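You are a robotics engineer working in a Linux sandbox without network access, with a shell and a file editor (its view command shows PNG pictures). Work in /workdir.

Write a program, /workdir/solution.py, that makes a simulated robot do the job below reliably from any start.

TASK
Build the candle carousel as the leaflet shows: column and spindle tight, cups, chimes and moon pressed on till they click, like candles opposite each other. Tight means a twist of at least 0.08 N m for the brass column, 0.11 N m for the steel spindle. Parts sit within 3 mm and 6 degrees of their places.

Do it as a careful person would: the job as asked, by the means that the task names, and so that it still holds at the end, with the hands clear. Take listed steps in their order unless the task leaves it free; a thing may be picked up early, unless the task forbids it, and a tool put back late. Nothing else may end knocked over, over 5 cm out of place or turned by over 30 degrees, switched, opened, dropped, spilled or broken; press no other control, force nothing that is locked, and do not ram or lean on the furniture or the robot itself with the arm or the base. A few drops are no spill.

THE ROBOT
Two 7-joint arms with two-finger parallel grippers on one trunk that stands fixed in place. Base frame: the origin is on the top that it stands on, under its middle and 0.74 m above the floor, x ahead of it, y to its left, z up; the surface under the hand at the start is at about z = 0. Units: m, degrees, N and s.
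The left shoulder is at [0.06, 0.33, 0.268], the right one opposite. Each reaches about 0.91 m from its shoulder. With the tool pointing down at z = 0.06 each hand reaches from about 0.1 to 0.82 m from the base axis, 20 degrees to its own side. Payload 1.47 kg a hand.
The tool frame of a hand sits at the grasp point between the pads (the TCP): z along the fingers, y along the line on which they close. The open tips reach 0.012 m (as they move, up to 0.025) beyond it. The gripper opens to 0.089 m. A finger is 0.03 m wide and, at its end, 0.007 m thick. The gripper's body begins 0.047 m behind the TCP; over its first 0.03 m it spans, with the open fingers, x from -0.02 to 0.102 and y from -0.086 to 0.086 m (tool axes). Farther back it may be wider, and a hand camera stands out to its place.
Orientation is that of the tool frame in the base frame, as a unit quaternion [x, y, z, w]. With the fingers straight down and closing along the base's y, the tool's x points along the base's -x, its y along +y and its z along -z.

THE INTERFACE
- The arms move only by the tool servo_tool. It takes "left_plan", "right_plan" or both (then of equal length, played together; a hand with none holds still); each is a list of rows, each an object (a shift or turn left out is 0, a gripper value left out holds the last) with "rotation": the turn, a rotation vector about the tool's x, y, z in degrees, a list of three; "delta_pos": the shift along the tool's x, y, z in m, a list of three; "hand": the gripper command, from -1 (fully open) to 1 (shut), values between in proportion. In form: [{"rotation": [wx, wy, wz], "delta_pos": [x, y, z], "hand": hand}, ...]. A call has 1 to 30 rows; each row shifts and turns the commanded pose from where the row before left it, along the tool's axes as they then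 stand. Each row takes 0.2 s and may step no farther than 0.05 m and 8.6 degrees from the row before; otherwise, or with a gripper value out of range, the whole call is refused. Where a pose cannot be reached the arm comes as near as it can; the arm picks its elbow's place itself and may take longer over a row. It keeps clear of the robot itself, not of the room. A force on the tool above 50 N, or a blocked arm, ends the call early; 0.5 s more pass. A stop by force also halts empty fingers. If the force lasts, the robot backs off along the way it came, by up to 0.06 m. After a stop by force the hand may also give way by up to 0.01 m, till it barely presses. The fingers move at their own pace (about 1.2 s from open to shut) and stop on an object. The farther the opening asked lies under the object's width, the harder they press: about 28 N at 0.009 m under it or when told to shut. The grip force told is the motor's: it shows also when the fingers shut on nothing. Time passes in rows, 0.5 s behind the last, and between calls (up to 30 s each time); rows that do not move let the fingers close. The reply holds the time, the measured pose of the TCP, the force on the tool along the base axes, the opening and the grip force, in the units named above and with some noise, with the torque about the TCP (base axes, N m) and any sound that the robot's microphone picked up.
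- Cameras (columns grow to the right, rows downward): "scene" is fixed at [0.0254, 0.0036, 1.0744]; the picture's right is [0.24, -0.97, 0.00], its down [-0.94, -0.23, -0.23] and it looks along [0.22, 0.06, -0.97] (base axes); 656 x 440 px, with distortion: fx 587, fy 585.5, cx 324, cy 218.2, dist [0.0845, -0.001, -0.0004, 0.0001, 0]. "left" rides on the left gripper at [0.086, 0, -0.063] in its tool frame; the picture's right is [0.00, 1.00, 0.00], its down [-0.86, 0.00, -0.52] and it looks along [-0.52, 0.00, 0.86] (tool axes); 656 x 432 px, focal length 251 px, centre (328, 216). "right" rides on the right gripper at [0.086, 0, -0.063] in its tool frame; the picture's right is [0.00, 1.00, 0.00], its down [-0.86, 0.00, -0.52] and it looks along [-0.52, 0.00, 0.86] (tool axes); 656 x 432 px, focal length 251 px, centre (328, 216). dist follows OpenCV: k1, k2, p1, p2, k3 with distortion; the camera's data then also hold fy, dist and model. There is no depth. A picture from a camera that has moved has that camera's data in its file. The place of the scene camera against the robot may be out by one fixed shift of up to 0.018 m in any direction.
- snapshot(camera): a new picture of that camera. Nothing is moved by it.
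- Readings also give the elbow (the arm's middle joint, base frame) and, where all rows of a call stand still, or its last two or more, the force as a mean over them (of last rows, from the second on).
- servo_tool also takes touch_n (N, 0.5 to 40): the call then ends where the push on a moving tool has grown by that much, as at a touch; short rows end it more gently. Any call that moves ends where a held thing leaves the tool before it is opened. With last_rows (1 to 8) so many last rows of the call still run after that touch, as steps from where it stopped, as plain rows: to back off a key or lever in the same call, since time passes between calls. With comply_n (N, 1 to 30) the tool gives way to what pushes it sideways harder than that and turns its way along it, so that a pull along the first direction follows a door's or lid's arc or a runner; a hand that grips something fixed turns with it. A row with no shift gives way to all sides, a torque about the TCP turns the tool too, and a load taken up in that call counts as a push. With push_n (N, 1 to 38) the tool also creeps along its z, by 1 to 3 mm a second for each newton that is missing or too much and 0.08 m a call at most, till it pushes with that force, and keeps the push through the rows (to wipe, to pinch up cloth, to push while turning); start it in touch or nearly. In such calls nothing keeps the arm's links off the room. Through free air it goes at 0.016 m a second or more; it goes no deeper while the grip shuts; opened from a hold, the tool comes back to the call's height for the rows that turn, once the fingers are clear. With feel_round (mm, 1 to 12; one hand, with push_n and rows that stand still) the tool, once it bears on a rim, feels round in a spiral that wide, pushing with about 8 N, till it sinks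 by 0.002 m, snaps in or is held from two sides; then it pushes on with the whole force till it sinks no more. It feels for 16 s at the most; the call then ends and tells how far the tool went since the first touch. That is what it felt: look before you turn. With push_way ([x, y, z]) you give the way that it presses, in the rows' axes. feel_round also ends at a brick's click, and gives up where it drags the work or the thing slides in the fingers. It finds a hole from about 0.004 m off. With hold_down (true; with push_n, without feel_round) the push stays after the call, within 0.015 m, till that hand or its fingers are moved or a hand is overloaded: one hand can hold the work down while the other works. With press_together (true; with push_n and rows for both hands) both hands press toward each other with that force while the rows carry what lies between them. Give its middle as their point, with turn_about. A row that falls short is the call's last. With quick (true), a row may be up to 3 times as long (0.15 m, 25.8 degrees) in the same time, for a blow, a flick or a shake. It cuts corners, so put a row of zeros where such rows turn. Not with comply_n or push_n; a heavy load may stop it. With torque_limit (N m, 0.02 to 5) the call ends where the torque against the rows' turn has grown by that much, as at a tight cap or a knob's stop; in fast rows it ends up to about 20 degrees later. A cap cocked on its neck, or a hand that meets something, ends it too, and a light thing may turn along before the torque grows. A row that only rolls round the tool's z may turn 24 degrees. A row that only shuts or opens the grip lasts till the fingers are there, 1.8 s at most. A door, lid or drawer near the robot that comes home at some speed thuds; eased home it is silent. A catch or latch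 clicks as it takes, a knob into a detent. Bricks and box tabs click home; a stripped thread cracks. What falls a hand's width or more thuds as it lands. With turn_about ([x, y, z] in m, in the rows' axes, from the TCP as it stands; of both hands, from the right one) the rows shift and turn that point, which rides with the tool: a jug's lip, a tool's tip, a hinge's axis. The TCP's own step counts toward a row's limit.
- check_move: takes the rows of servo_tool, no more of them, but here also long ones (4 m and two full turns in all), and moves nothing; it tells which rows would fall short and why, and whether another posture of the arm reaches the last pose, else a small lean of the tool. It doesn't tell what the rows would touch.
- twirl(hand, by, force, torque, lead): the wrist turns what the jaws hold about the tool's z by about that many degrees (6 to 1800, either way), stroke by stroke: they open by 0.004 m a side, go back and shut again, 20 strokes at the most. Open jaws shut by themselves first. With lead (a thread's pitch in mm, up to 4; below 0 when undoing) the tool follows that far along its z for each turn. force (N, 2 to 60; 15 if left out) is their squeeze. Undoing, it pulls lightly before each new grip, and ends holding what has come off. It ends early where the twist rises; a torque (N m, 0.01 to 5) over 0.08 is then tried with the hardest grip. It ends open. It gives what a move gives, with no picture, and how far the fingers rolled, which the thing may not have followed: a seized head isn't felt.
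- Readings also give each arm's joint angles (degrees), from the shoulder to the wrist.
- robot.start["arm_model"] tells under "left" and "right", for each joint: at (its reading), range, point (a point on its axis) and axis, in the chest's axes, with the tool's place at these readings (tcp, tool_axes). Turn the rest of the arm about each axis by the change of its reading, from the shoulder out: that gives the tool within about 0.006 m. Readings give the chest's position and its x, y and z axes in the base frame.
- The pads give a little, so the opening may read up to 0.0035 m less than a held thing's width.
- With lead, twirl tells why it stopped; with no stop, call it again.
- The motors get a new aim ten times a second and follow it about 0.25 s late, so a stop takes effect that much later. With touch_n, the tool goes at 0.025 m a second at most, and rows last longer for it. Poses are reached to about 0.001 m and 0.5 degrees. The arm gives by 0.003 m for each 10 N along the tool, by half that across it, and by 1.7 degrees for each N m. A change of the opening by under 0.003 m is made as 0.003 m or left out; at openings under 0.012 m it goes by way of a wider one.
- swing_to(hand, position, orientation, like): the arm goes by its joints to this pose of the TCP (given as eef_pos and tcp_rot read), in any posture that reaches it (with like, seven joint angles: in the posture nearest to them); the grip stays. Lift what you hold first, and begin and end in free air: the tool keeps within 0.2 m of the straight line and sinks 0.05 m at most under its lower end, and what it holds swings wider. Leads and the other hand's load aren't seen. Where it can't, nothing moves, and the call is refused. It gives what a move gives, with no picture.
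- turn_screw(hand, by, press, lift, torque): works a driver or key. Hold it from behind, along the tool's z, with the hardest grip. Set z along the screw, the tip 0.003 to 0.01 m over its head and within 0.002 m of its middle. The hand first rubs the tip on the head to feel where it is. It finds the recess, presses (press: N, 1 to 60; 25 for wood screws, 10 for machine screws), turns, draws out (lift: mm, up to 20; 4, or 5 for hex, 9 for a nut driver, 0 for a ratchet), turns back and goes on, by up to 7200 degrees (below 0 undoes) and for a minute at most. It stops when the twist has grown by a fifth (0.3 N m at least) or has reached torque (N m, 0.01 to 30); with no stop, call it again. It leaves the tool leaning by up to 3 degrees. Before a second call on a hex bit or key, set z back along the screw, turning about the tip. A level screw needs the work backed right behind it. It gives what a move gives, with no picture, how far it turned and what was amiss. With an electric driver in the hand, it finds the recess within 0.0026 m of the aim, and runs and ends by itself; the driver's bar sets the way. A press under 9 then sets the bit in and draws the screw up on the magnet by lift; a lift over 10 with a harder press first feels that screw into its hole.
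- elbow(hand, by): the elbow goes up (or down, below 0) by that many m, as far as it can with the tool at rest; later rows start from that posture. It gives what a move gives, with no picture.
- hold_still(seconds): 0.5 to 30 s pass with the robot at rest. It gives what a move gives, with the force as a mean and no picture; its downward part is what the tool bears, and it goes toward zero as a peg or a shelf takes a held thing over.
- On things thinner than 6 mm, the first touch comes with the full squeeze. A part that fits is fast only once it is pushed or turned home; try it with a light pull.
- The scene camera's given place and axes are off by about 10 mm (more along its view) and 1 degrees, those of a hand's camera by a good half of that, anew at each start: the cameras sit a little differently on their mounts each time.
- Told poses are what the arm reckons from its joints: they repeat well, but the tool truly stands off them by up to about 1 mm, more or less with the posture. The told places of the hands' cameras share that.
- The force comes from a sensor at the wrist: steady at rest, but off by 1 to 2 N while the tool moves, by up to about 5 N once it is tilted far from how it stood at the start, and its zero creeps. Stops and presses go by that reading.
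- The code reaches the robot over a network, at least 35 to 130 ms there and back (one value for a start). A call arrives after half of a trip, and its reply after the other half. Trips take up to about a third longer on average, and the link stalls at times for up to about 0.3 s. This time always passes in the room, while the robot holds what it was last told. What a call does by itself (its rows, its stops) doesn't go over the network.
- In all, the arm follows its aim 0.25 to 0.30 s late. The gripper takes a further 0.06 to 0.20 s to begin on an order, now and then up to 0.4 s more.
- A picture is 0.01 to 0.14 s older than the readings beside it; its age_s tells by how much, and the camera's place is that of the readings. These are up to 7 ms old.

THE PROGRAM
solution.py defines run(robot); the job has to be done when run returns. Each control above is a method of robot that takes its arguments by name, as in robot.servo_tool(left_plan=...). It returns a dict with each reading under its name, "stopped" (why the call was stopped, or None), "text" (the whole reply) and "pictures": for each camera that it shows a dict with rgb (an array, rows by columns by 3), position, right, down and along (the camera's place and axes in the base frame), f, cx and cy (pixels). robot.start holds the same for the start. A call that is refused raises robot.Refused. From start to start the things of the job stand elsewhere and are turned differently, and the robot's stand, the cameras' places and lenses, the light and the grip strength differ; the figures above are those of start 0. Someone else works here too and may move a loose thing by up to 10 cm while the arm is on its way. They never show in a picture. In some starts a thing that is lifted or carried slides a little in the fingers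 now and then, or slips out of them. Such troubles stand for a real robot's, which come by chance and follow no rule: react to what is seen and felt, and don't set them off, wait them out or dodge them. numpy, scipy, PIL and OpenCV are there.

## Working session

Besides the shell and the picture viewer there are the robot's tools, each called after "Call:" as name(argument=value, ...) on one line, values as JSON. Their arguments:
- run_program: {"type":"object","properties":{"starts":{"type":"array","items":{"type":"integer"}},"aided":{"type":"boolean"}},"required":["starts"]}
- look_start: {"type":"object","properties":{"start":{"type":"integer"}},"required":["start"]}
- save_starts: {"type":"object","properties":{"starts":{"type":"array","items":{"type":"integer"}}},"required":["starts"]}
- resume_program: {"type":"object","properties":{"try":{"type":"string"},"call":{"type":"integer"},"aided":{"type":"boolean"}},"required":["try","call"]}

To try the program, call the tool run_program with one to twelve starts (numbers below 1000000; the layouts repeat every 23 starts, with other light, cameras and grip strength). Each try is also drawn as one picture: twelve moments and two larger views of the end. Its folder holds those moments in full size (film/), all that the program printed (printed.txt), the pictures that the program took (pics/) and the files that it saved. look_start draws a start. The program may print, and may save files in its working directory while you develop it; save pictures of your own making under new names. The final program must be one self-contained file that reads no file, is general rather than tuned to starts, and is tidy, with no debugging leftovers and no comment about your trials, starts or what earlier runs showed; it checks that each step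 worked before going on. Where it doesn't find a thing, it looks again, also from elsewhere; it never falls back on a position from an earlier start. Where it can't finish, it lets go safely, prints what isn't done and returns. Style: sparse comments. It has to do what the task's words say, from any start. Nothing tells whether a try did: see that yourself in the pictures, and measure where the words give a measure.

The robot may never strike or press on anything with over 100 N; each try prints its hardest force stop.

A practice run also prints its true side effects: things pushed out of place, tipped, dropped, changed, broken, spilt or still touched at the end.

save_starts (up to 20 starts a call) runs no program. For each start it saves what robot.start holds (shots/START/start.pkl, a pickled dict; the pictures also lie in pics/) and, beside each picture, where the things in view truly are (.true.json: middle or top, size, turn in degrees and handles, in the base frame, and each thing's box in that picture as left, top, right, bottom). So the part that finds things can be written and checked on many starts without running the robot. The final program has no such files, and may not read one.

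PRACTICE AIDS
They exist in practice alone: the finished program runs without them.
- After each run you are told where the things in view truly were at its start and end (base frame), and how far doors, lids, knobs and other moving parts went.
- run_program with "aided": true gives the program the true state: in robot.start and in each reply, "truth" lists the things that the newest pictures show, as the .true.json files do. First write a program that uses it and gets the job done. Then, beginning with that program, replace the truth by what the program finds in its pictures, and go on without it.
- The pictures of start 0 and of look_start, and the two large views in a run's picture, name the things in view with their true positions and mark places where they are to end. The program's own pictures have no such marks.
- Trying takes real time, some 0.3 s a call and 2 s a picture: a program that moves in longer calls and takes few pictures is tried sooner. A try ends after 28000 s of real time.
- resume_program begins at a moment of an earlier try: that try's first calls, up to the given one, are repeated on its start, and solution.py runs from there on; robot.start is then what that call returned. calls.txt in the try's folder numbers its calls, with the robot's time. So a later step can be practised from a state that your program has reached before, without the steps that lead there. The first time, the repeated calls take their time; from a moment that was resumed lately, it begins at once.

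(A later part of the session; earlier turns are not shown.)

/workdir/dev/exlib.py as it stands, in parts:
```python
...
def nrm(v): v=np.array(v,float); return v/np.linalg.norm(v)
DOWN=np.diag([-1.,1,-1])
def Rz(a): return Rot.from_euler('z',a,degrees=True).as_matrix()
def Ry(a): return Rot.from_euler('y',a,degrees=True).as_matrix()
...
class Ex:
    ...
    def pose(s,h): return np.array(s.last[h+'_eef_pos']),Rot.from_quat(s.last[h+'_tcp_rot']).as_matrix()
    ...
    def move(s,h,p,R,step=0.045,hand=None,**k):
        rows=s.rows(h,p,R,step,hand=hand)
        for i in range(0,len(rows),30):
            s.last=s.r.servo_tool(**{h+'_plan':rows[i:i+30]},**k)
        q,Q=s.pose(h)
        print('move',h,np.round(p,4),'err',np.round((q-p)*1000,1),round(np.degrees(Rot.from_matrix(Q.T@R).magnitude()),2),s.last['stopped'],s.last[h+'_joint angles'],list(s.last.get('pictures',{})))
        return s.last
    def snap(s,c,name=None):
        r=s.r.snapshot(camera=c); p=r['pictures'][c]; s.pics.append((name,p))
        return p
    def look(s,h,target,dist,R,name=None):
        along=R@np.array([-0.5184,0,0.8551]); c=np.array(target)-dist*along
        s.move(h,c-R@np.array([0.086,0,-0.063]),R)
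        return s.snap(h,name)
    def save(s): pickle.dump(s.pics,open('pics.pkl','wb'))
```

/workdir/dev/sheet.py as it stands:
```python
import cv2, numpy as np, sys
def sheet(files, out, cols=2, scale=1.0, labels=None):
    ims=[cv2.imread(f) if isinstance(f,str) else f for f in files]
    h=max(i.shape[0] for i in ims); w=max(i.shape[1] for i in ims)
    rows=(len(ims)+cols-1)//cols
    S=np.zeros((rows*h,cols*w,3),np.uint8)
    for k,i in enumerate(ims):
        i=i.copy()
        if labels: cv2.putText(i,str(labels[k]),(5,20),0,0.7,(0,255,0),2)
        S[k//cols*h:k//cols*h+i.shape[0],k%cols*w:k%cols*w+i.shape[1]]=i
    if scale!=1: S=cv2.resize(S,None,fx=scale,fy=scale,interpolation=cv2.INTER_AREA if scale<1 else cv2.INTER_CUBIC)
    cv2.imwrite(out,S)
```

```bash
cd /workdir; python3 - <<'E'
import pickle,numpy as np
from scipy.spatial.transform import Rotation as Rot
np.set_printoptions(precision=4,suppress=True,linewidth=200)
for i in range(8):
    d=pickle.load(open(f'shots/{i}/start.pkl','rb'))
    P=d['pictures']
    for h in ('left','right'):
        R=Rot.from_quat(d[h+'_tcp_rot']).as_matrix(); p=P[h]
        print(i,h,R.T@(p['position']-d[h+'_eef_pos']),R.T@p['right'],R.T@p['along'])
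E
python3 - <<'E'
import re
s=open('/workdir/dev/exlib.py').read()
s=s.replace("s.pics.append((name,p))","p['reply']={k:v for k,v in s.last.items() if k not in ('pictures','text')}; p['cam']=c; s.pics.append((name,p)); s.keys=list(r)")
s=s.replace("s.move(h,c-R@np.array([0.086,0,-0.063]),R)\n","s.move(h,c-R@np.array([0.086,0,-0.063]),R); s.last=s.r.hold_still(seconds=0.5)\n")
s=s.replace(",s.last[h+'_joint angles'],list(s.last.get('pictures',{})))",")")
open('/workdir/dev/exlib.py','w').write(s)
E
cat dev/exlib.py > solution.py; cat >> solution.py <<'E'
def run(robot):
    e=Ex(robot)
    h='right'
    R=Ry(-25)@DOWN
    n=nrm([-0.26,0,0.15]); up=nrm([0.15,0,0.26])
    for row,s in ((0,0.215),(1,0.135),(2,0.055)):
        for col,y in enumerate((0.13,0.035,-0.065,-0.16)):
            t=np.array([0.493,y,0])+s*up
            e.look(h,t+0.01*up,0.135 if row<2 else 0.14,R,f'leaf{row}{col}')
    print(e.keys)
    e.move(h,[0.42,-0.12,0.2],DOWN)
    for name,t in (('hub',[0.359,-0.094,0.04]),('moon',[0.335,-0.165,0.03]),('chime',[0.28,-0.16,0.035]),('bar',[0.172,-0.118,0.03]),('vane',[0.31,-0.26,0.025]),('base',[0.259,0.071,0.03])):
        for yaw,tilt in ((0,-20),(0,25),(60,20),(120,20),(-45,20)):
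            R=Rz(yaw)@Ry(-tilt)@DOWN
            p0,R0=e.pose(h)
            e.move(h,[p0[0],p0[1],0.14],R0)
            e.look(h,t,0.15 if tilt<0 else 0.135,R,name) if False else None
            along=R@np.array([-0.5184,0,0.8551]); c=np.array(t)-(0.135 if tilt<0 else 0.14)*along
            p=c-R@np.array([0.086,0,-0.063]); p[2]=max(p[2],0.075)
            e.move(h,[p[0],p[1],0.14],R)
            e.move(h,p,R); e.last=robot.hold_still(seconds=0.5); e.snap(h,name)
    e.save()
E
```

```text
0 left [ 0.0861  0.     -0.064 ] [0.0008 1.     0.0008] [-0.5184 -0.0003  0.8551]
0 right [ 0.0863  0.     -0.0614] [0.0003 1.     0.0011] [-0.5184 -0.0008  0.8552]
1 left [ 0.0864  0.0002 -0.064 ] [-0.0008  1.      0.0023] [-0.517  -0.0023  0.856 ]
1 right [ 0.0861  0.     -0.0609] [0.0008 1.     0.0024] [-0.5174 -0.0016  0.8557]
2 left [ 0.0861 -0.0001 -0.0639] [0.0016 1.     0.0006] [-0.5169  0.0004  0.856 ]
2 right [ 0.086   0.     -0.0611] [ 0.0014  1.     -0.0003] [-0.5174  0.0009  0.8557]
3 left [ 0.0861  0.0002 -0.0636] [-0.0002  1.     -0.0002] [-0.5171  0.0001  0.856 ]
3 right [ 0.0862 -0.0002 -0.0621] [0.0004 1.     0.    ] [-0.5172  0.0002  0.8558]
4 left [ 0.0861 -0.0001 -0.0637] [ 0.0001  1.     -0.0016] [-0.5173  0.0014  0.8558]
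4 right [ 0.0865 -0.0002 -0.062 ] [ 0.0001  1.     -0.0022] [-0.5171  0.0019  0.856 ]
5 left [ 0.0862 -0.0001 -0.0636] [-0.0018  1.     -0.0003] [-0.5175 -0.0006  0.8557]
5 right [ 0.0861  0.     -0.0618] [-0.0008  1.     -0.0002] [-0.5173 -0.0003  0.8558]
6 left [ 0.0866  0.0001 -0.0641] [ 0.0014  1.     -0.0014] [-0.5169  0.0019  0.856 ]
6 right [ 0.0864  0.0003 -0.0611] [ 0.0005  1.     -0.0019] [-0.5168  0.0019  0.8561]
7 left [ 0.086   0.0001 -0.0641] [0.0012 1.     0.0007] [-0.5164  0.0001  0.8563]
7 right [ 0.0862  0.0002 -0.0616] [0.0007 1.     0.0009] [-0.5168 -0.0004  0.8561]
```

Call:
run_program(starts=[0], aided=true)

```text
start 0: the program ran to its end; ended at 197 s after 187 calls; force stops 0; side effects: none; picture: runs/005_start0/film.png
truly, at the start (base frame, m): carousel base middle [0.259, 0.071, 0.013], turned -34.0 degrees; purple spell candle middle [0.205, 0.416, 0.054], turned -90.0 degrees; white spell candle middle [0.275, 0.416, 0.054], turned -90.0 degrees; purple spell candle middle [0.345, 0.416, 0.054], turned -90.0 degrees; white spell candle middle [0.415, 0.416, 0.054], turned -90.0 degrees; bell bar middle [0.172, -0.118, 0.028], turned 103.0 degrees; rotor hub middle [0.359, -0.094, 0.035], turned -27.0 degrees; rotor vane middle [0.071, -0.189, 0.01], turned -135.0 degrees; rotor vane middle [0.252, -0.273, 0.02], turned -90.0 degrees; rotor vane middle [0.31, -0.273, 0.02], turned -90.0 degrees; rotor vane middle [0.368, -0.273, 0.02], turned -90.0 degrees; rotor vane middle [0.468, -0.306, 0.01], turned -113.0 degrees; candle cup middle [0.205, 0.341, 0.032], turned -90.0 degrees; candle cup middle [0.275, 0.341, 0.032], turned -90.0 degrees; candle cup middle [0.345, 0.341, 0.032], turned -90.0 degrees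; candle cup middle [0.415, 0.341, 0.032], turned -90.0 degrees
truly, at the end (base frame, m): carousel base middle [0.259, 0.071, 0.013], turned -34.0 degrees; purple spell candle middle [0.205, 0.416, 0.054], turned -90.0 degrees; white spell candle middle [0.275, 0.416, 0.054], turned -90.0 degrees; purple spell candle middle [0.345, 0.416, 0.054], turned -90.0 degrees; white spell candle middle [0.415, 0.416, 0.054], turned -90.0 degrees; bell bar middle [0.172, -0.118, 0.028], turned 103.0 degrees; rotor hub middle [0.359, -0.094, 0.035], turned -27.0 degrees; rotor vane middle [0.071, -0.189, 0.01], turned -135.0 degrees; rotor vane middle [0.252, -0.273, 0.02], turned -90.0 degrees; rotor vane middle [0.31, -0.273, 0.02], turned -90.0 degrees; rotor vane middle [0.368, -0.273, 0.02], turned -90.0 degrees; rotor vane middle [0.468, -0.306, 0.01], turned -113.0 degrees; candle cup middle [0.205, 0.341, 0.032], turned -90.0 degrees; candle cup middle [0.275, 0.341, 0.032], turned -90.0 degrees; candle cup middle [0.345, 0.341, 0.032], turned -90.0 degrees; candle cup middle [0.415, 0.341, 0.032], turned -90.0 degrees
.1686 -0.1239  0.14  ] err [-0.1  0.7 -0.8] 0.35 None
move right [ 0.1686 -0.1239  0.0879] err [ 0.7  1.1 33. ] 0.28 None
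move right [ 0.1693 -0.1229  0.14  ] err [0.  0.2 0.5] 0.16 None
move right [ 0.1754 -0.1239  0.14  ] err [-3.1  1.8  0.5] 21.6 None
move right [ 0.1754 -0.1239  0.0879] err [-2.9  1.7 51.6] 21.78 None
move right [ 0.1725 -0.1222  0.14  ] err [ 0.   0.  -0.4] 0.0 None
move right [ 0.1672 -0.1132  0.14  ] err [-0.6  0.7  0.6] 0.58 None
move right [ 0.1672 -0.1132  0.0879] err [0.1 0.1 0.2] 0.21 None
move right [ 0.1672 -0.1132  0.14  ] err [-0.4 -0.2  0.3] 0.16 None
move right [ 0.343 -0.26   0.14 ] err [-0.1 -0.7  0. ] 0.12 None
move right [ 0.343 -0.26   0.075] err [-0.1  0.3 -0.5] 0.26 None
move right [ 0.3431 -0.2596  0.14  ] err [0.2 0.  0.4] 0.23 None
move right [ 0.2982 -0.26    0.14  ] err [ 0.3 -0.6 -0.4] 0.24 None
move right [ 0.2982 -0.26    0.0821] err [ 0.3  0.5 46.8] 0.35 None
move right [ 0.2985 -0.2596  0.14  ] err [ 0.3 -0.4 -0.5] 0.11 None
move right [ 0.3066 -0.2659  0.14  ] err [0.3 2.2 0.4] 6.26 None
move right [ 0.3066 -0.2659  0.0829] err [ 0.1  3.2 54.2] 6.23 None
move right [ 0.3068 -0.2626  0.14  ] err [-0.2 -0.2 -0.2] 0.0 None
move right [ 0.3134 -0.2659  0.14  ] err [-7.2  4.2  0.6] 65.26 None
move right [ 0.3134 -0.2659  0.0829] err [-7.2  4.2 57.7] 65.26 None
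move right [ 0.3062 -0.2617  0.14  ] err [0.  0.  0.6] 0.0 None
move right [ 0.3052 -0.2552  0.14  ] err [ 0.2  0.6 -0.6] 0.33 None
move right [ 0.3052 -0.2552  0.0829] err [-0.2 -0.7 -0.2] 0.38 None
move right [ 0.305  -0.2559  0.14  ] err [-0.1  0.9  0.4] 0.16 None
move right [0.292 0.071 0.14 ] err [ 1.3 -0.7 -0.5] 0.17 None
move right [0.292 0.071 0.075] err [-0.8  0.2 -0.7] 0.27 None
move right [0.292  0.0711 0.14  ] err [-0.5  0.6 -0.6] 0.0 None
move right [0.2472 0.071  0.14  ] err [ 1.2 -0.7  0.4] 0.52 None
move right [0.2472 0.071  0.0871] err [-1.2  0.2 -0.1] 0.46 None
move right [0.2465 0.071  0.14  ] err [0.2 0.  0.1] 0.16 None
move right [0.2556 0.0651 0.14  ] err [-0.3  0.2 -0.4] 0.51 None
move right [0.2556 0.0651 0.0879] err [-0.2  0.1 -0.5] 0.11 None
move right [0.2557 0.0651 0.14  ] err [ 0.  -0.2  0.5] 0.16 None
move right [0.2624 0.0651 0.14  ] err [-1.6 -0.4 -0.5] 14.98 None
move right [0.2624 0.0651 0.0879] err [-1.6 -0.3 51.6] 15.08 None
move right [0.2608 0.0648 0.14  ] err [ 0.   0.  -0.5] 0.0 None
move right [0.2542 0.0758 0.14  ] err [ 2.4 -1.   1.3] 20.27 None
move right [0.2542 0.0758 0.0879] err [ 2.1 -1.7 52.2] 19.91 None
```

```bash
cd /workdir; ls runs; grep -n "^\[" runs/005_start0/printed.txt | cut -c1-600 | head -3; python3 -c "
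import sys,glob,cv2,pickle; sys.path.insert(0,'dev')
from sheet import *
P=pickle.load(open('runs/005_start0/pics.pkl','rb'))
print([n for n,p in P])
ims=[cv2.resize(cv2.rotate(p['rgb'][:,:,::-1].copy(),cv2.ROTATE_180)[110:330,218:438],None,fx=2.2,fy=2.2,interpolation=cv2.INTER_CUBIC) for n,p in P[:12]]
sheet(ims,'dev/v/a.png',cols=4)
"
```

```text
002_start1
004_start0
005_start0
13:['stopped', 'text', 'taken', 'truth', 'pictures']
['leaf00', 'leaf01', 'leaf02', 'leaf03', 'leaf10', 'leaf11', 'leaf12', 'leaf13', 'leaf20', 'leaf21', 'leaf22', 'leaf23', 'hub', 'hub', 'hub', 'hub', 'hub', 'moon', 'moon', 'moon', 'moon', 'moon', 'chime', 'chime', 'chime', 'chime', 'chime', 'bar', 'bar', 'bar', 'bar', 'bar', 'vane', 'vane', 'vane', 'vane', 'vane', 'base', 'base', 'base', 'base', 'base']
```

View /workdir/dev/v/a.png

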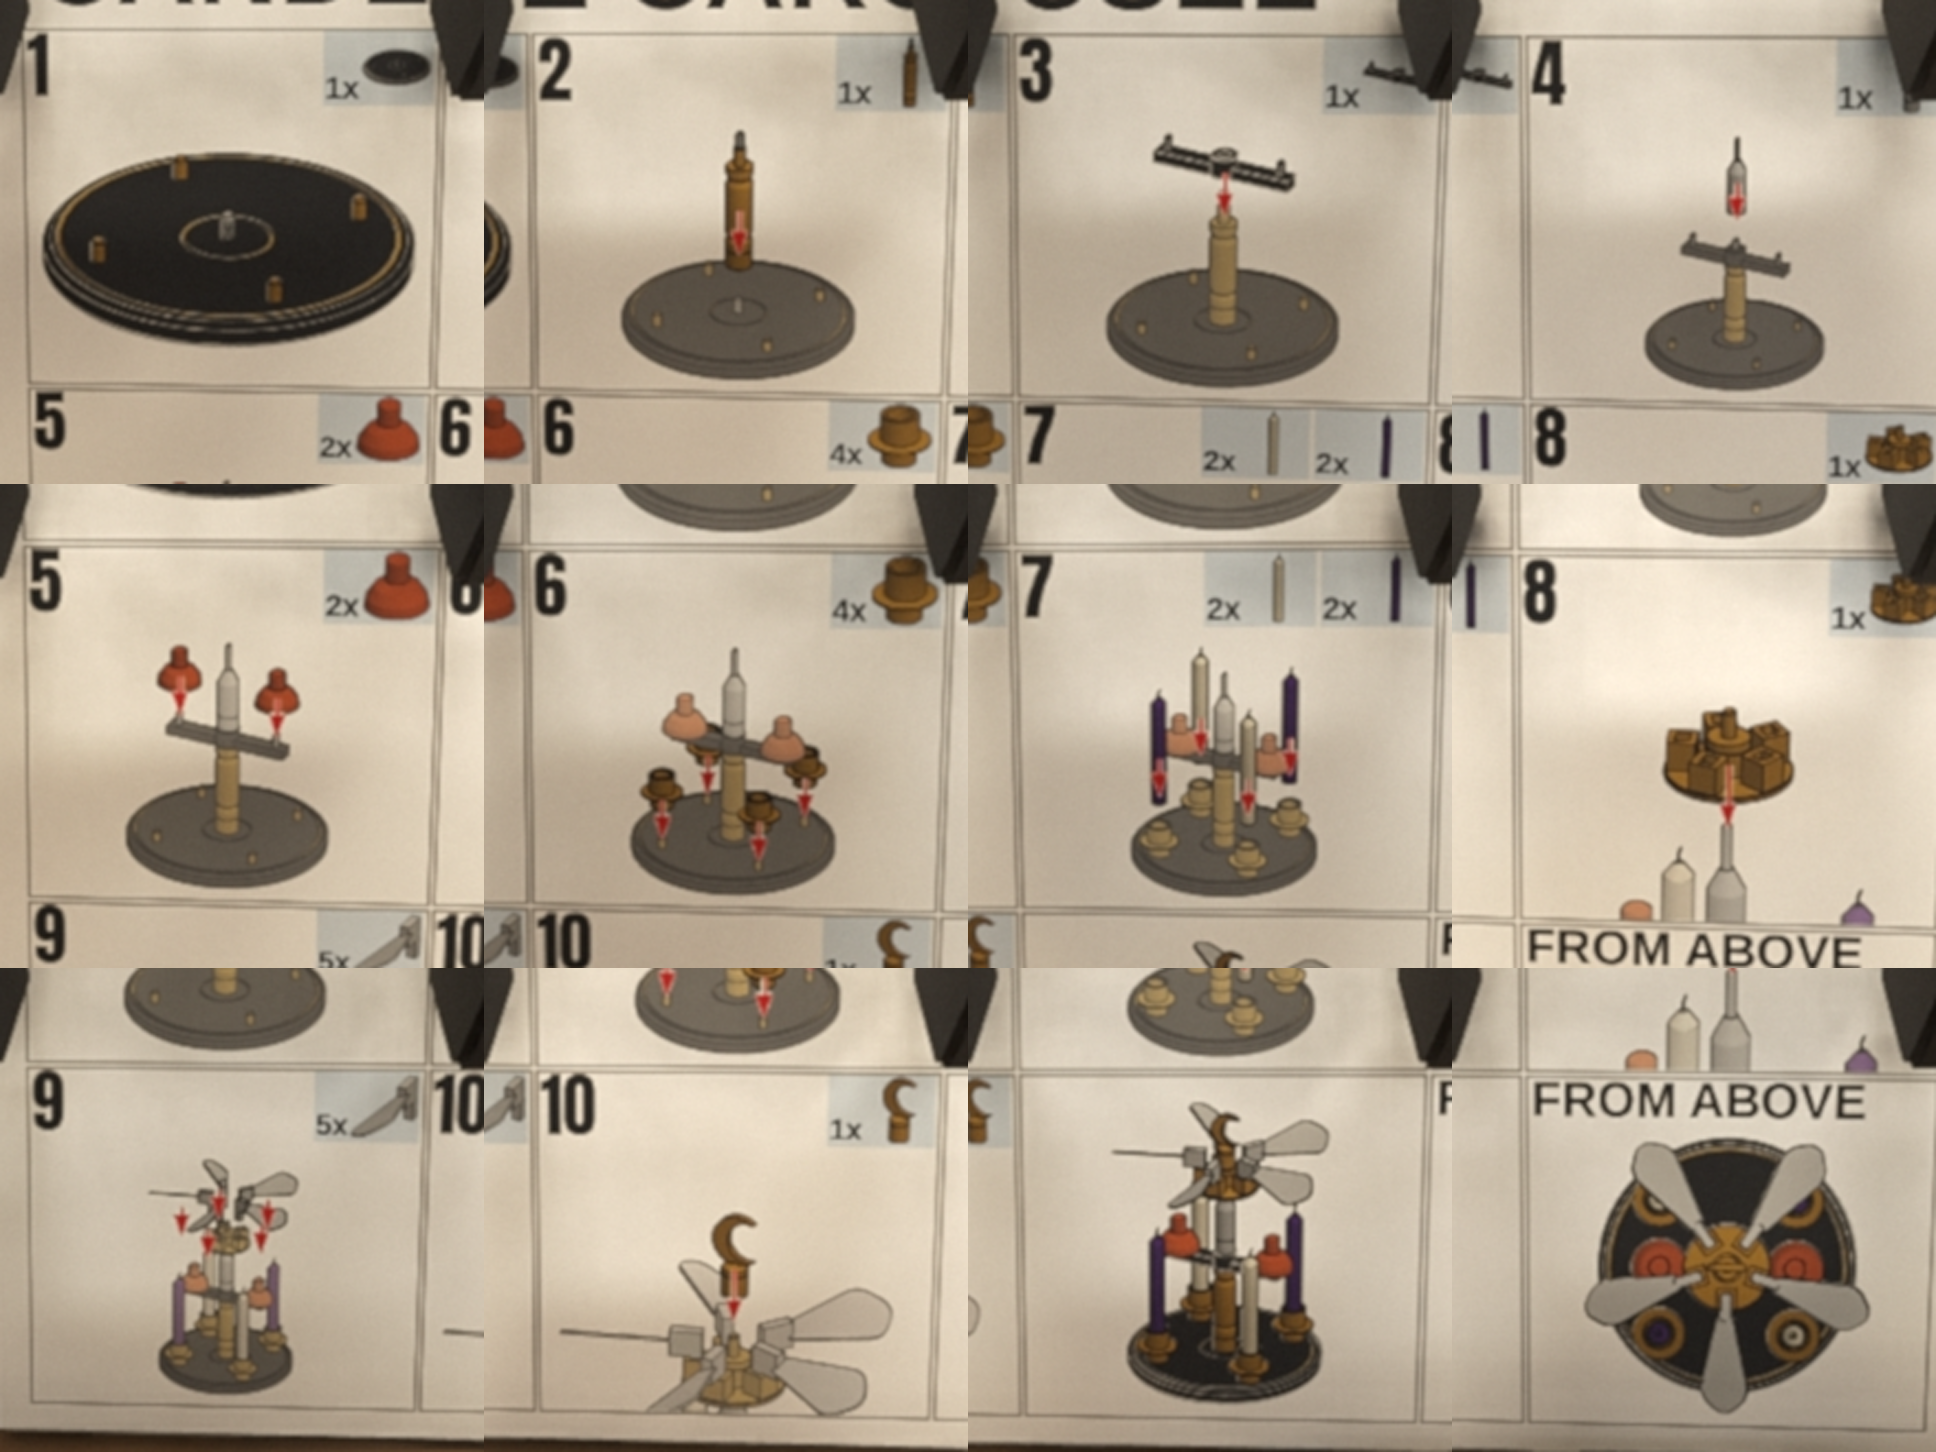

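```bash
cd /workdir; python3 -c "
import sys,glob,cv2,pickle; sys.path.insert(0,'dev')
from sheet import *
P=pickle.load(open('runs/005_start0/pics.pkl','rb'))
ims=[cv2.resize(cv2.rotate(p['rgb'][:,:,::-1].copy(),cv2.ROTATE_180)[130:320,228:428],None,fx=2,fy=2,interpolation=cv2.INTER_CUBIC) for n,p in P[12:37]]
sheet(ims[:15],'dev/v/a.png',cols=5,labels=range(12,27))
sheet(ims[15:],'dev/v/b.png',cols=5,labels=range(27,37))
"
```

```text
(no output)
```

View /workdir/dev/v/a.png

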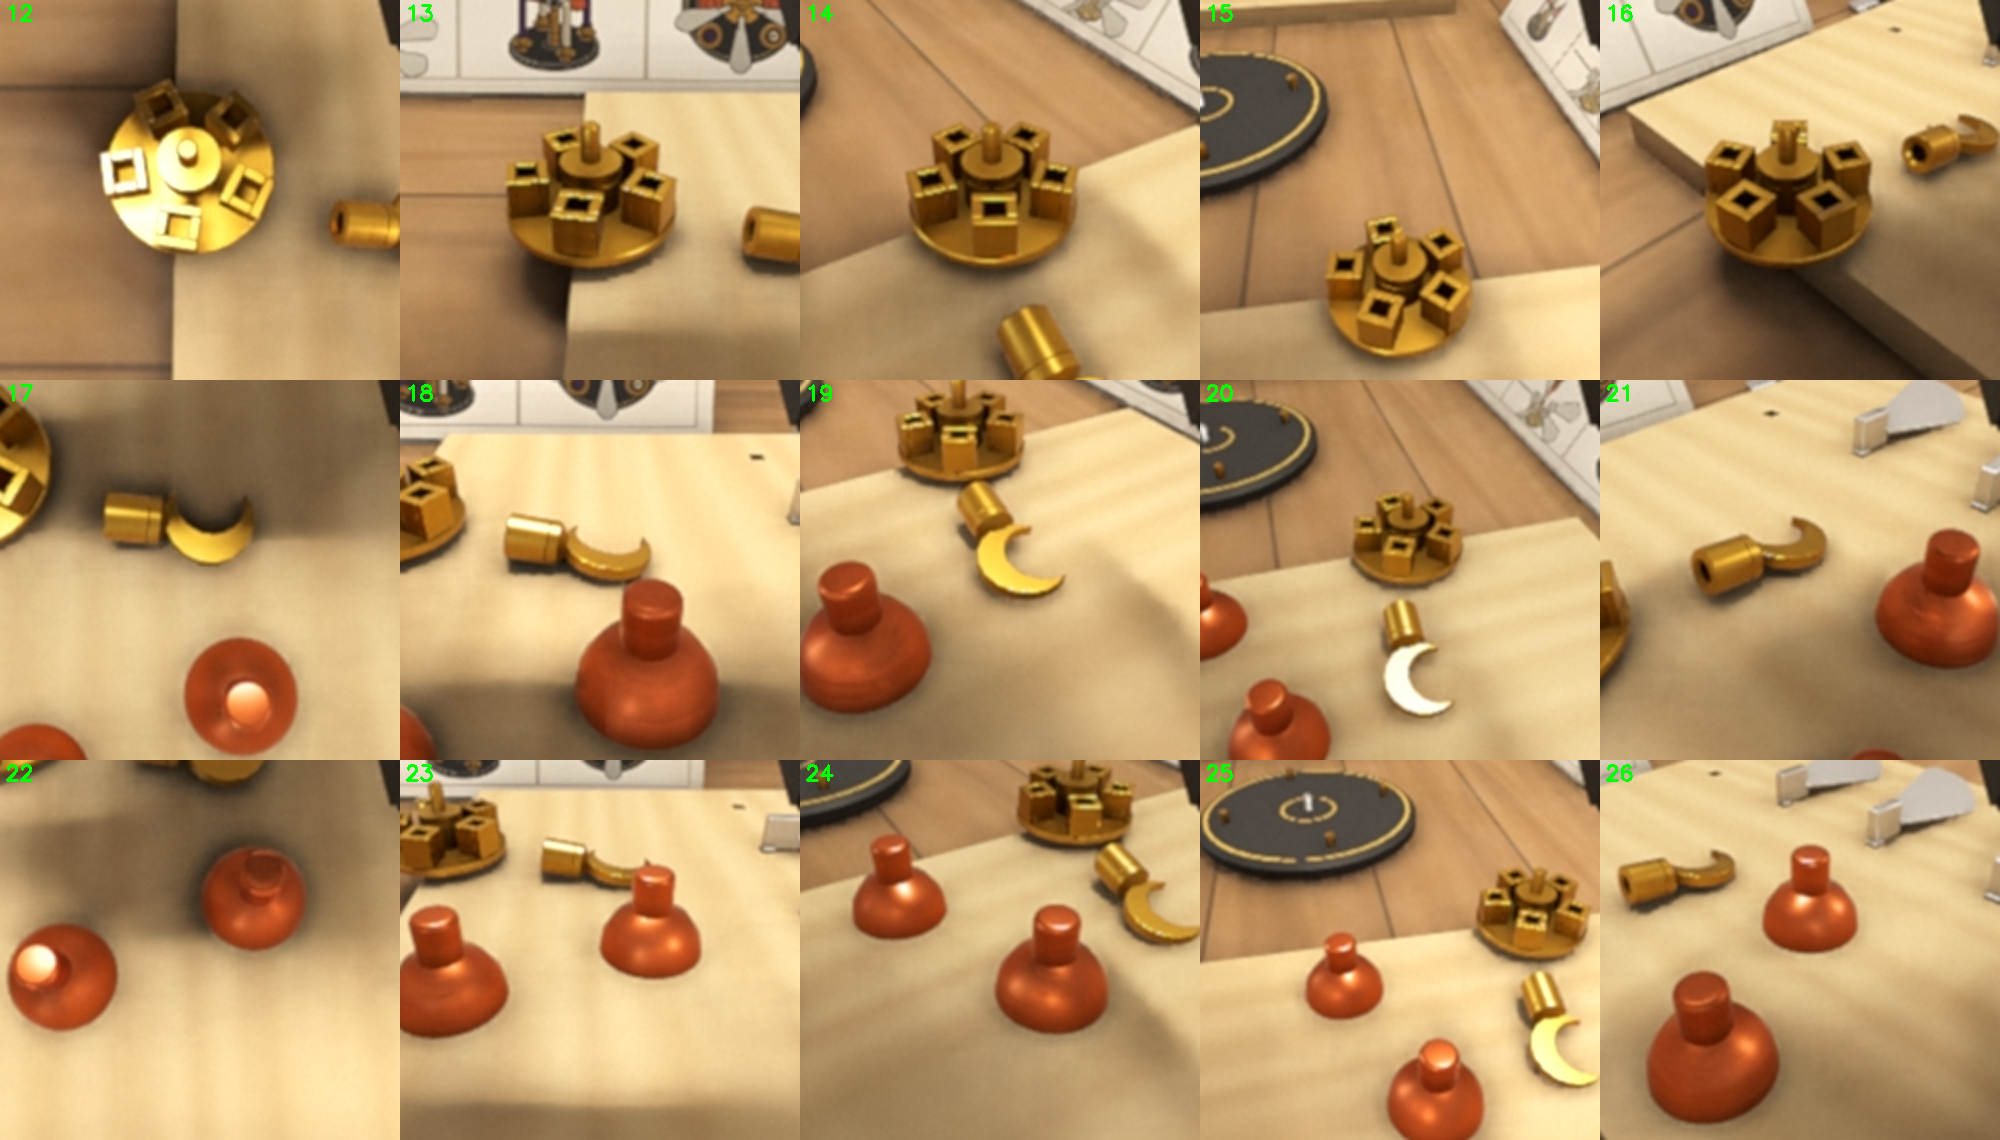

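View /workdir/dev/v/b.png

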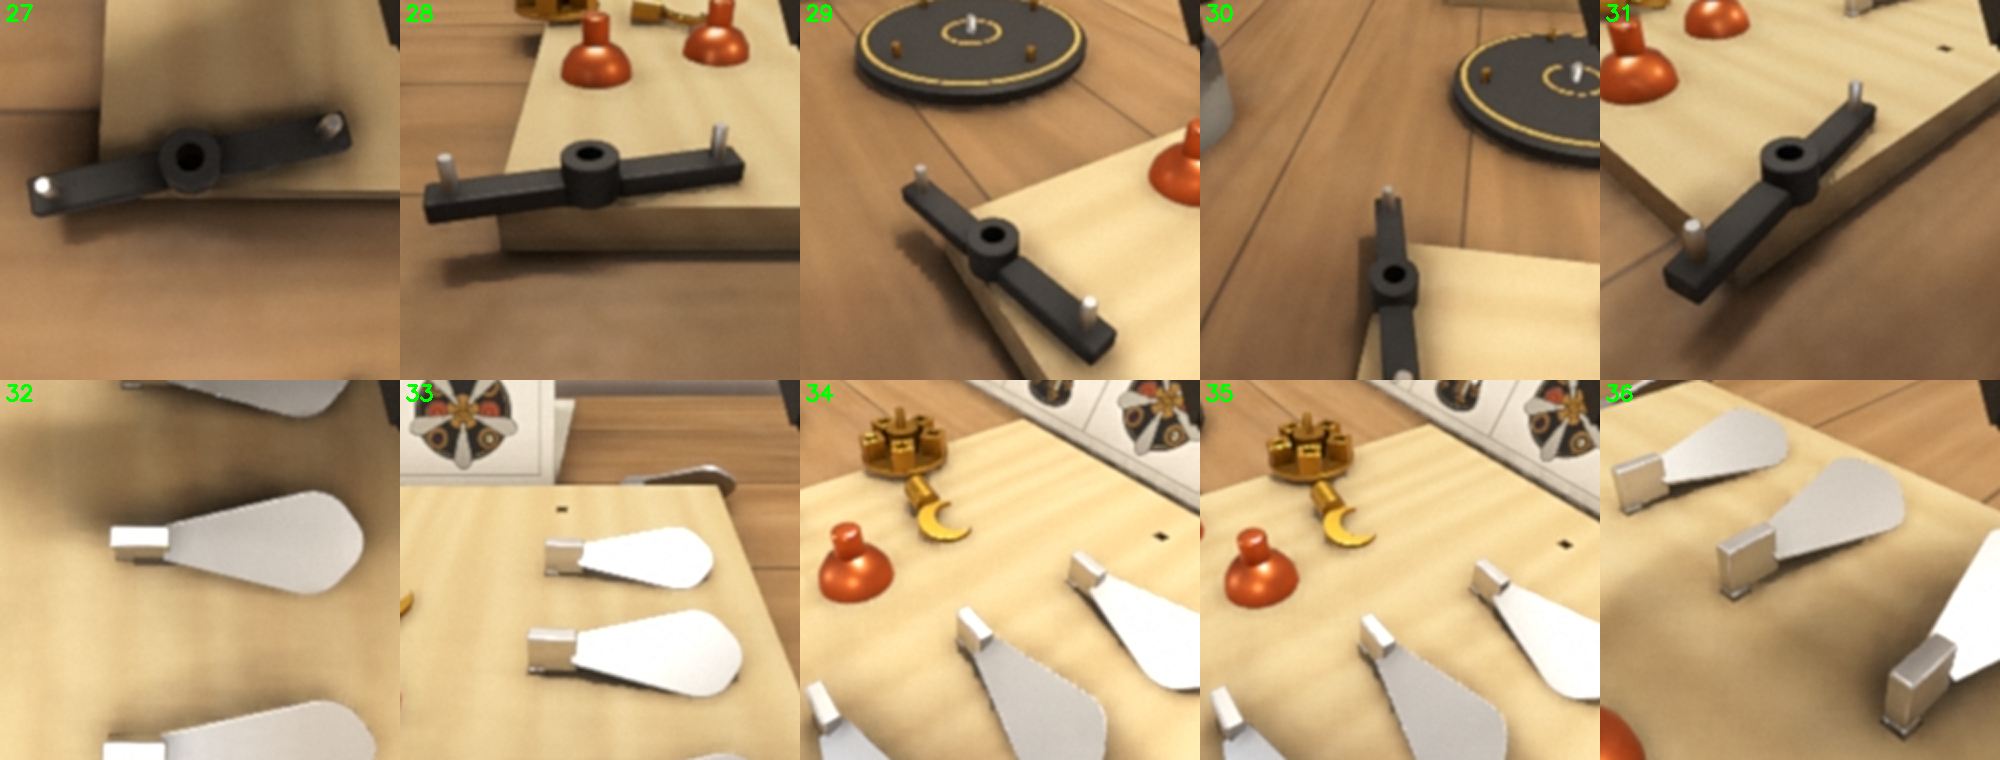

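```bash
cd /workdir
cat > dev/ba0.py <<'E'
import pickle,numpy as np,cv2,sys,time
from scipy.spatial.transform import Rotation as Rot
from scipy.optimize import least_squares
np.set_printoptions(precision=4,suppress=True,linewidth=200)
P=[p for n,p in pickle.load(open('runs/005_start0/pics.pkl','rb'))]
def T(p):
    M=np.eye(4); M[:3,:3]=Rot.from_matrix(np.c_[p['right'],p['down'],p['along']]).as_matrix(); M[:3,3]=p['position']; return M
o=[]
for p in P:
    r=p['reply']; R=Rot.from_quat(r['right_tcp_rot']).as_matrix()
    o.append(np.r_[R.T@(p['position']-r['right_eef_pos'])*1000,Rot.from_matrix(R.T@T(p)[:3,:3]).as_euler('zyx',degrees=True)])
o=np.array(o); print(o.mean(0),o.std(0)); print(o[::4])
print([p['age_s'] for p in P])
E
python3 dev/ba0.py; sed -n 14,60p runs/005_start0/printed.txt | cut -c1-100; python3 -c "
import pickle
P=pickle.load(open('/workdir/runs/005_start0/pics.pkl','rb'))
for i in (12,13,14,15,20,29,30,33,34,35): print(i,P[i][1]['reply']['right_joint angles'],P[i][1]['reply']['right_eef_pos'],[t['name'] for t in P[i][1]['reply']['truth']][5:8])
"
```

```text
[ 86.6573  -0.0194 -61.6999  89.9333 -31.2011  -0.0146] [0.4344 0.1843 0.1657 0.0512 0.0748 0.0653]
[[ 86.9717  -0.3934 -61.8822  89.9405 -31.2438  -0.0411]
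 [ 86.9609  -0.2034 -61.761   89.9961 -31.2754   0.0754]
 [ 86.9602   0.0339 -61.7613  89.9458 -31.3042  -0.0606]
 [ 85.4995   0.153  -61.8682  89.8986 -31.232    0.0827]
 [ 86.8136  -0.2418 -62.0435  89.8486 -31.2257  -0.0829]
 [ 86.7459   0.2467 -61.7787  89.894  -31.0952  -0.0277]
 [ 86.445    0.1295 -61.6034  89.9914 -31.0451   0.0262]
 [ 87.0625   0.1145 -61.4215  89.9079 -31.2033  -0.0229]
 [ 85.808    0.1505 -61.5453  90.0129 -31.2611   0.0288]
 [ 86.8806  -0.1812 -61.7604  89.8652 -31.2514  -0.1242]
 [ 86.5039   0.1428 -61.8261  89.912  -31.0491   0.0244]]
[0.05, 0.039, 0.018, 0.024, 0.023, 0.028, 0.034, 0.029, 0.037, 0.05, 0.022, 0.05, 0.032, 0.019, 0.051, 0.04, 0.038, 0.023, 0.022, 0.042, 0.037, 0.041, 0.024, 0.019, 0.042, 0.038, 0.019, 0.029, 0.05, 0.026, 0.046, 0.042, 0.041, 0.026, 0.035, 0.051, 0.02, 0.036, 0.04, 0.04, 0.025, 0.05]
move right [ 0.42 -0.12  0.2 ] err [ 0.  -0.4 -0.5] 0.36 None
move right [ 0.42   -0.1204  0.14  ] err [ 0.3 -0.3  0.2] 0.23 None
move right [ 0.392 -0.094  0.14 ] err [-0.2  0.7  0.8] 0.18 None
move right [ 0.392  -0.094   0.0838] err [-0.2 -0.6 -0.3] 0.17 None
move right [ 0.3918 -0.0947  0.14  ] err [ 0.3 -0.3  0.6] 0.11 None
move right [ 0.3472 -0.094   0.14  ] err [-0.1  0.4 -0.2] 0.39 None
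move right [ 0.3472 -0.094   0.0971] err [0.5 0.3 0. ] 0.34 None
move right [ 0.3475 -0.0941  0.14  ] err [-0.3 -0.2 -0.3] 0.23 None
move right [ 0.3556 -0.0999  0.14  ] err [0.4 0.4 0.2] 0.28 None
move right [ 0.3556 -0.0999  0.0979] err [-0.3 -0.3 -0.3] 0.43 None
move right [ 0.3551 -0.1001  0.14  ] err [ 0.4 -0.1  0.7] 0.23 None
move right [ 0.3624 -0.0999  0.14  ] err [-5.   0.8  0.3] 38.67 None
move right [ 0.3624 -0.0999  0.0979] err [-5.9  0.7 42.2] 38.78 None
move right [ 0.3567 -0.0993  0.14  ] err [0.  0.  0.1] 0.0 None
move right [ 0.3542 -0.0892  0.14  ] err [ 0.3  0.2 -0.6] 0.43 None
move right [ 0.3542 -0.0892  0.0979] err [-0.6 -0.1 -0.1] 0.42 None
move right [ 0.3535 -0.0894  0.14  ] err [ 0.2 -0.1 -0.2] 0.5 None
move right [ 0.368 -0.165  0.14 ] err [0.7 0.2 0.5] 0.42 None
move right [ 0.368 -0.165  0.075] err [-1.   0.2 -0.4] 0.38 None
move right [ 0.3673 -0.165   0.14  ] err [0.1 0.2 0. ] 0.13 None
move right [ 0.3232 -0.165   0.14  ] err [-0.1 -0.2  0. ] 0.24 None
move right [ 0.3232 -0.165   0.0871] err [ 0.2  0.2 -0.1] 0.17 None
move right [ 0.3234 -0.1648  0.14  ] err [-0.6 -0.7  0. ] 0.26 None
move right [ 0.3316 -0.1709  0.14  ] err [0.6 0.5 0.3] 0.39 None
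move right [ 0.3316 -0.1709  0.0879] err [ 0.2 -0.5 -0.6] 0.12 None
move right [ 0.331  -0.1708  0.14  ] err [0.4 0.  0.3] 0.16 None
move right [ 0.3384 -0.1709  0.14  ] err [-5.2  1.1  0.3] 46.57 None
move right [ 0.3384 -0.1709  0.0879] err [-6.1  2.  52.3] 46.09 None
move right [ 0.3324 -0.169   0.14  ] err [0.  0.  0.3] 0.0 None
move right [ 0.3302 -0.1602  0.14  ] err [ 1.  -0.2 -0.5] 0.38 None
move right [ 0.3302 -0.1602  0.0879] err [-1.2  0.2  0.2] 0.46 None
move right [ 0.3292 -0.1598  0.14  ] err [-0.7  0.4  0.4] 0.11 None
move right [ 0.313 -0.16   0.14 ] err [ 1.1 -0.6 -0.5] 0.23 None
move right [ 0.313  -0.16    0.0788] err [-0.7  0.4 -0.3] 0.32 None
move right [ 0.3121 -0.1594  0.14  ] err [ 0.3 -0.8  0.2] 0.11 None
move right [ 0.2682 -0.16    0.14  ] err [ 0.3  0.  -0.4] 0.37 None
move right [ 0.2682 -0.16    0.0921] err [-0.4  0.3  0.4] 0.45 None
move right [ 0.2679 -0.1597  0.14  ] err [0.4 0.  0.3] 0.16 None
move right [ 0.2766 -0.1659  0.14  ] err [-0.2 -0.5  0.4] 0.62 None
move right [ 0.2766 -0.1659  0.0929] err [ 0.2  0.2 -0.1] 0.3 None
move right [ 0.277  -0.1656  0.14  ] err [-0.1 -0.2  0. ] 0.26 None
move right [ 0.2834 -0.1659  0.14  ] err [-5.6  2.3  1.2] 41.42 None
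move right [ 0.2834 -0.1659  0.0929] err [-5.4  2.8 47.3] 41.58 None
move right [ 0.2778 -0.1631  0.14  ] err [0.  0.  0.3] 0.0 None
move right [ 0.2752 -0.1552  0.14  ] err [ 0.3 -0.1 -0.1] 0.14 None
move right [ 0.2752 -0.1552  0.0929] err [-0.8  0.1 -0.2] 0.33 None
move right [ 0.2745 -0.1551  0.14  ] err [ 0.4 -0.4  0.5] 0.16 None
12 [28.4, 13.4, 2.0, 124.5, 10.9, 60.0, -156.4] [0.3918, -0.0947, 0.0833] ['bell bar', 'rotor hub', 'rotor vane']
13 [14.3, -14.0, 28.6, 160.7, -39.2, 16.7, -100.4] [0.3475, -0.0941, 0.0969] ['bell bar', 'rotor hub', 'rotor vane']
14 [98.2, -31.0, -74.6, 158.5, -53.7, 22.0, -169.6] [0.3551, -0.1001, 0.0976] ['bell bar', 'rotor hub', 'rotor vane']
15 [121.9, -115.6, -69.0, 148.5, -88.3, 102.6, -175.3] [0.3567, -0.0993, 0.1401] ['bell bar', 'rotor hub', 'rotor vane']
20 [102.3, -115.3, -69.2, 158.8, -81.9, 101.4, -175.5] [0.3324, -0.169, 0.1403] ['bell bar', 'rotor hub', 'rotor vane']
29 [113.1, -115.9, -65.4, 181.2, -81.2, 103.0, -131.2] [0.1693, -0.1229, 0.1209] ['bell bar', 'rotor hub', 'rotor vane']
30 [109.7, -115.5, -65.6, 173.9, -70.1, 98.5, -175.4] [0.1725, -0.1222, 0.1396] ['bell bar', 'rotor hub', 'rotor vane']
33 [77.9, -115.8, -62.5, 181.2, -87.6, 108.1, -110.6] [0.2985, -0.2596, 0.1289] ['bell bar', 'rotor hub', 'rotor vane']
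34 [69.4, -115.0, -68.0, 170.5, -74.5, 98.7, -175.0] [0.3068, -0.2626, 0.1372] ['bell bar', 'rotor hub', 'rotor vane']
35 [70.7, -115.7, -67.0, 170.0, -73.8, 99.6, -175.3] [0.3062, -0.2617, 0.1406] ['bell bar', 'rotor hub', 'rotor vane']
```

```bash
cd /workdir; cat > dev/ba1.py <<'E'
import pickle,numpy as np,cv2,sys,time
from scipy.spatial.transform import Rotation as Rot
from scipy.optimize import least_squares
np.set_printoptions(precision=3,suppress=True,linewidth=200)
P=[p for n,p in pickle.load(open('runs/005_start0/pics.pkl','rb'))]
def T(p):
    M=np.eye(4); M[:3,:3]=Rot.from_matrix(np.c_[p['right'],p['down'],p['along']]).as_matrix(); M[:3,3]=p['position']; return M
def se3(v):
    M=np.eye(4); M[:3,:3]=Rot.from_rotvec(v[3:6]).as_matrix(); M[:3,3]=v[:3]; return M
N=np.eye(4); N[:3,:3]=Rot.from_euler('zyx',[90,-31.15,0],degrees=True).as_matrix(); N[:3,3]=[0.0862,0,-0.0617]
def T2(p):
    r=p['reply']; M=np.eye(4); M[:3,:3]=Rot.from_quat(r['right_tcp_rot']).as_matrix(); M[:3,3]=r['right_eef_pos']; return M@N
sift=cv2.SIFT_create(1500,contrastThreshold=0.02)
mask=np.full((432,656),255,np.uint8); mask[265:,60:250]=0; mask[265:,410:620]=0
F=[sift.detectAndCompute(cv2.cvtColor(p['rgb'],cv2.COLOR_RGB2GRAY),mask) for p in P]
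K=[np.array([k.pt for k in f[0]]) for f in F]
bf=cv2.BFMatcher()
def rays(M,uv,f=251.2,cx=328,cy=216,k1=0):
    x=np.c_[(uv-[cx,cy])/f]; x=x*(1+k1*(x**2).sum(1))[:,None]
    d=np.c_[x,np.ones(len(uv))]@M[:3,:3].T
    return d/np.linalg.norm(d,axis=1)[:,None]
def epi(A,B,a,b,**k):
    t=B[:3,3]-A[:3,3]; ra,rb=rays(A,a,**k),rays(B,b,**k); t=t/np.linalg.norm(t)
    na,nb=np.cross(t,ra),np.cross(t,rb)
    return (na*rb).sum(1)/np.sqrt((na**2).sum(1)+(nb**2).sum(1))*251
pairs=[]
for i in range(len(P)):
    for j in range(i):
        if np.linalg.norm(P[i]['position']-P[j]['position'])<0.03: continue
        m=[a for a,b in bf.knnMatch(F[i][1],F[j][1],k=2) if a.distance<0.7*b.distance]
        if len(m)<15: continue
        a=K[i][[x.queryIdx for x in m]]; b=K[j][[x.trainIdx for x in m]]
        ok=abs(epi(T(P[i]),T(P[j]),a,b))<12
        if ok.sum()>12: pairs.append((i,j,a[ok][:80],b[ok][:80]))
print(len(pairs),sum(len(p[2]) for p in pairs))
for name,TT in (('cam',T),('tool',T2)):
  Ts=[TT(p) for p in P]
  for intr in (0,1):
    def res(v):
        X=se3(v); k=dict(f=251.2+v[6]*intr*100,cx=327.5+v[7]*intr*100,cy=215.5+v[8]*intr*100,k1=v[9]*intr)
        return np.concatenate([epi(Ts[i]@X,Ts[j]@X,a,b,**k) for i,j,a,b in pairs])
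    s=least_squares(res,np.zeros(10),loss='cauchy',f_scale=0.4)
    print(name,intr,s.x[:3]*1000,np.degrees(s.x[3:6]),s.x[6:9]*100,s.x[9],'med',np.median(abs(s.fun)))
  if name=='cam':
    X0=s.x.copy()
    def res(v):
        X=se3(v); k=dict(f=251.2+v[6]*100,cx=327.5+v[7]*100,cy=215.5+v[8]*100,k1=v[9]); D=v[10:].reshape(-1,6)
        C=[Ts[i]@X@se3(D[i]) for i in range(len(P))]
        return np.concatenate([epi(C[i],C[j],a,b,**k) for i,j,a,b in pairs]+[(D/[.0005,.0005,.0005,.002,.002,.002]*0.2).ravel()])
    s=least_squares(res,np.r_[X0,np.zeros(6*len(P))],loss='cauchy',f_scale=0.4,max_nfev=12,x_scale=0.001)
    print('free',s.x[:3]*1000,np.degrees(s.x[3:6]),s.x[6:9]*100,s.x[9],'med',np.median(abs(s.fun)))
    D=s.x[10:].reshape(-1,6); print(D[:,:3].std(0)*1000,np.degrees(D[:,3:]).std(0))
E
time python3 dev/ba1.py
```

```text
279 11883
cam 0 [-5.169 -3.338 -8.725] [-0.075  0.551 -0.002] [0. 0. 0.] 0.0 med 0.17602425489839
cam 1 [-5.12  -3.589 -8.917] [-0.111  0.575 -0.005] [0.454 0.176 0.052] 0.00013157002881713655 med 0.17205390182998118
free [ -4.056  -3.036 -10.47 ] [-0.234  0.637 -0.12 ] [2.134 0.725 0.212] -0.002438624432801385 med 0.1259725510334561
[0.519 0.576 0.357] [0.218 0.14  0.065]
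tool 0 [ -4.849  -1.98  -10.521] [-0.158  0.575 -0.087] [0. 0. 0.] 0.0 med 0.1961915283940001
tool 1 [ -4.827  -2.366 -10.84 ] [-0.242  0.573 -0.091] [ 0.791 -0.001  0.26 ] 7.455322325893994e-05 med 0.1936314838404871
real	1m40.319s
user	1m51.772s
sys	0m0.681s
```

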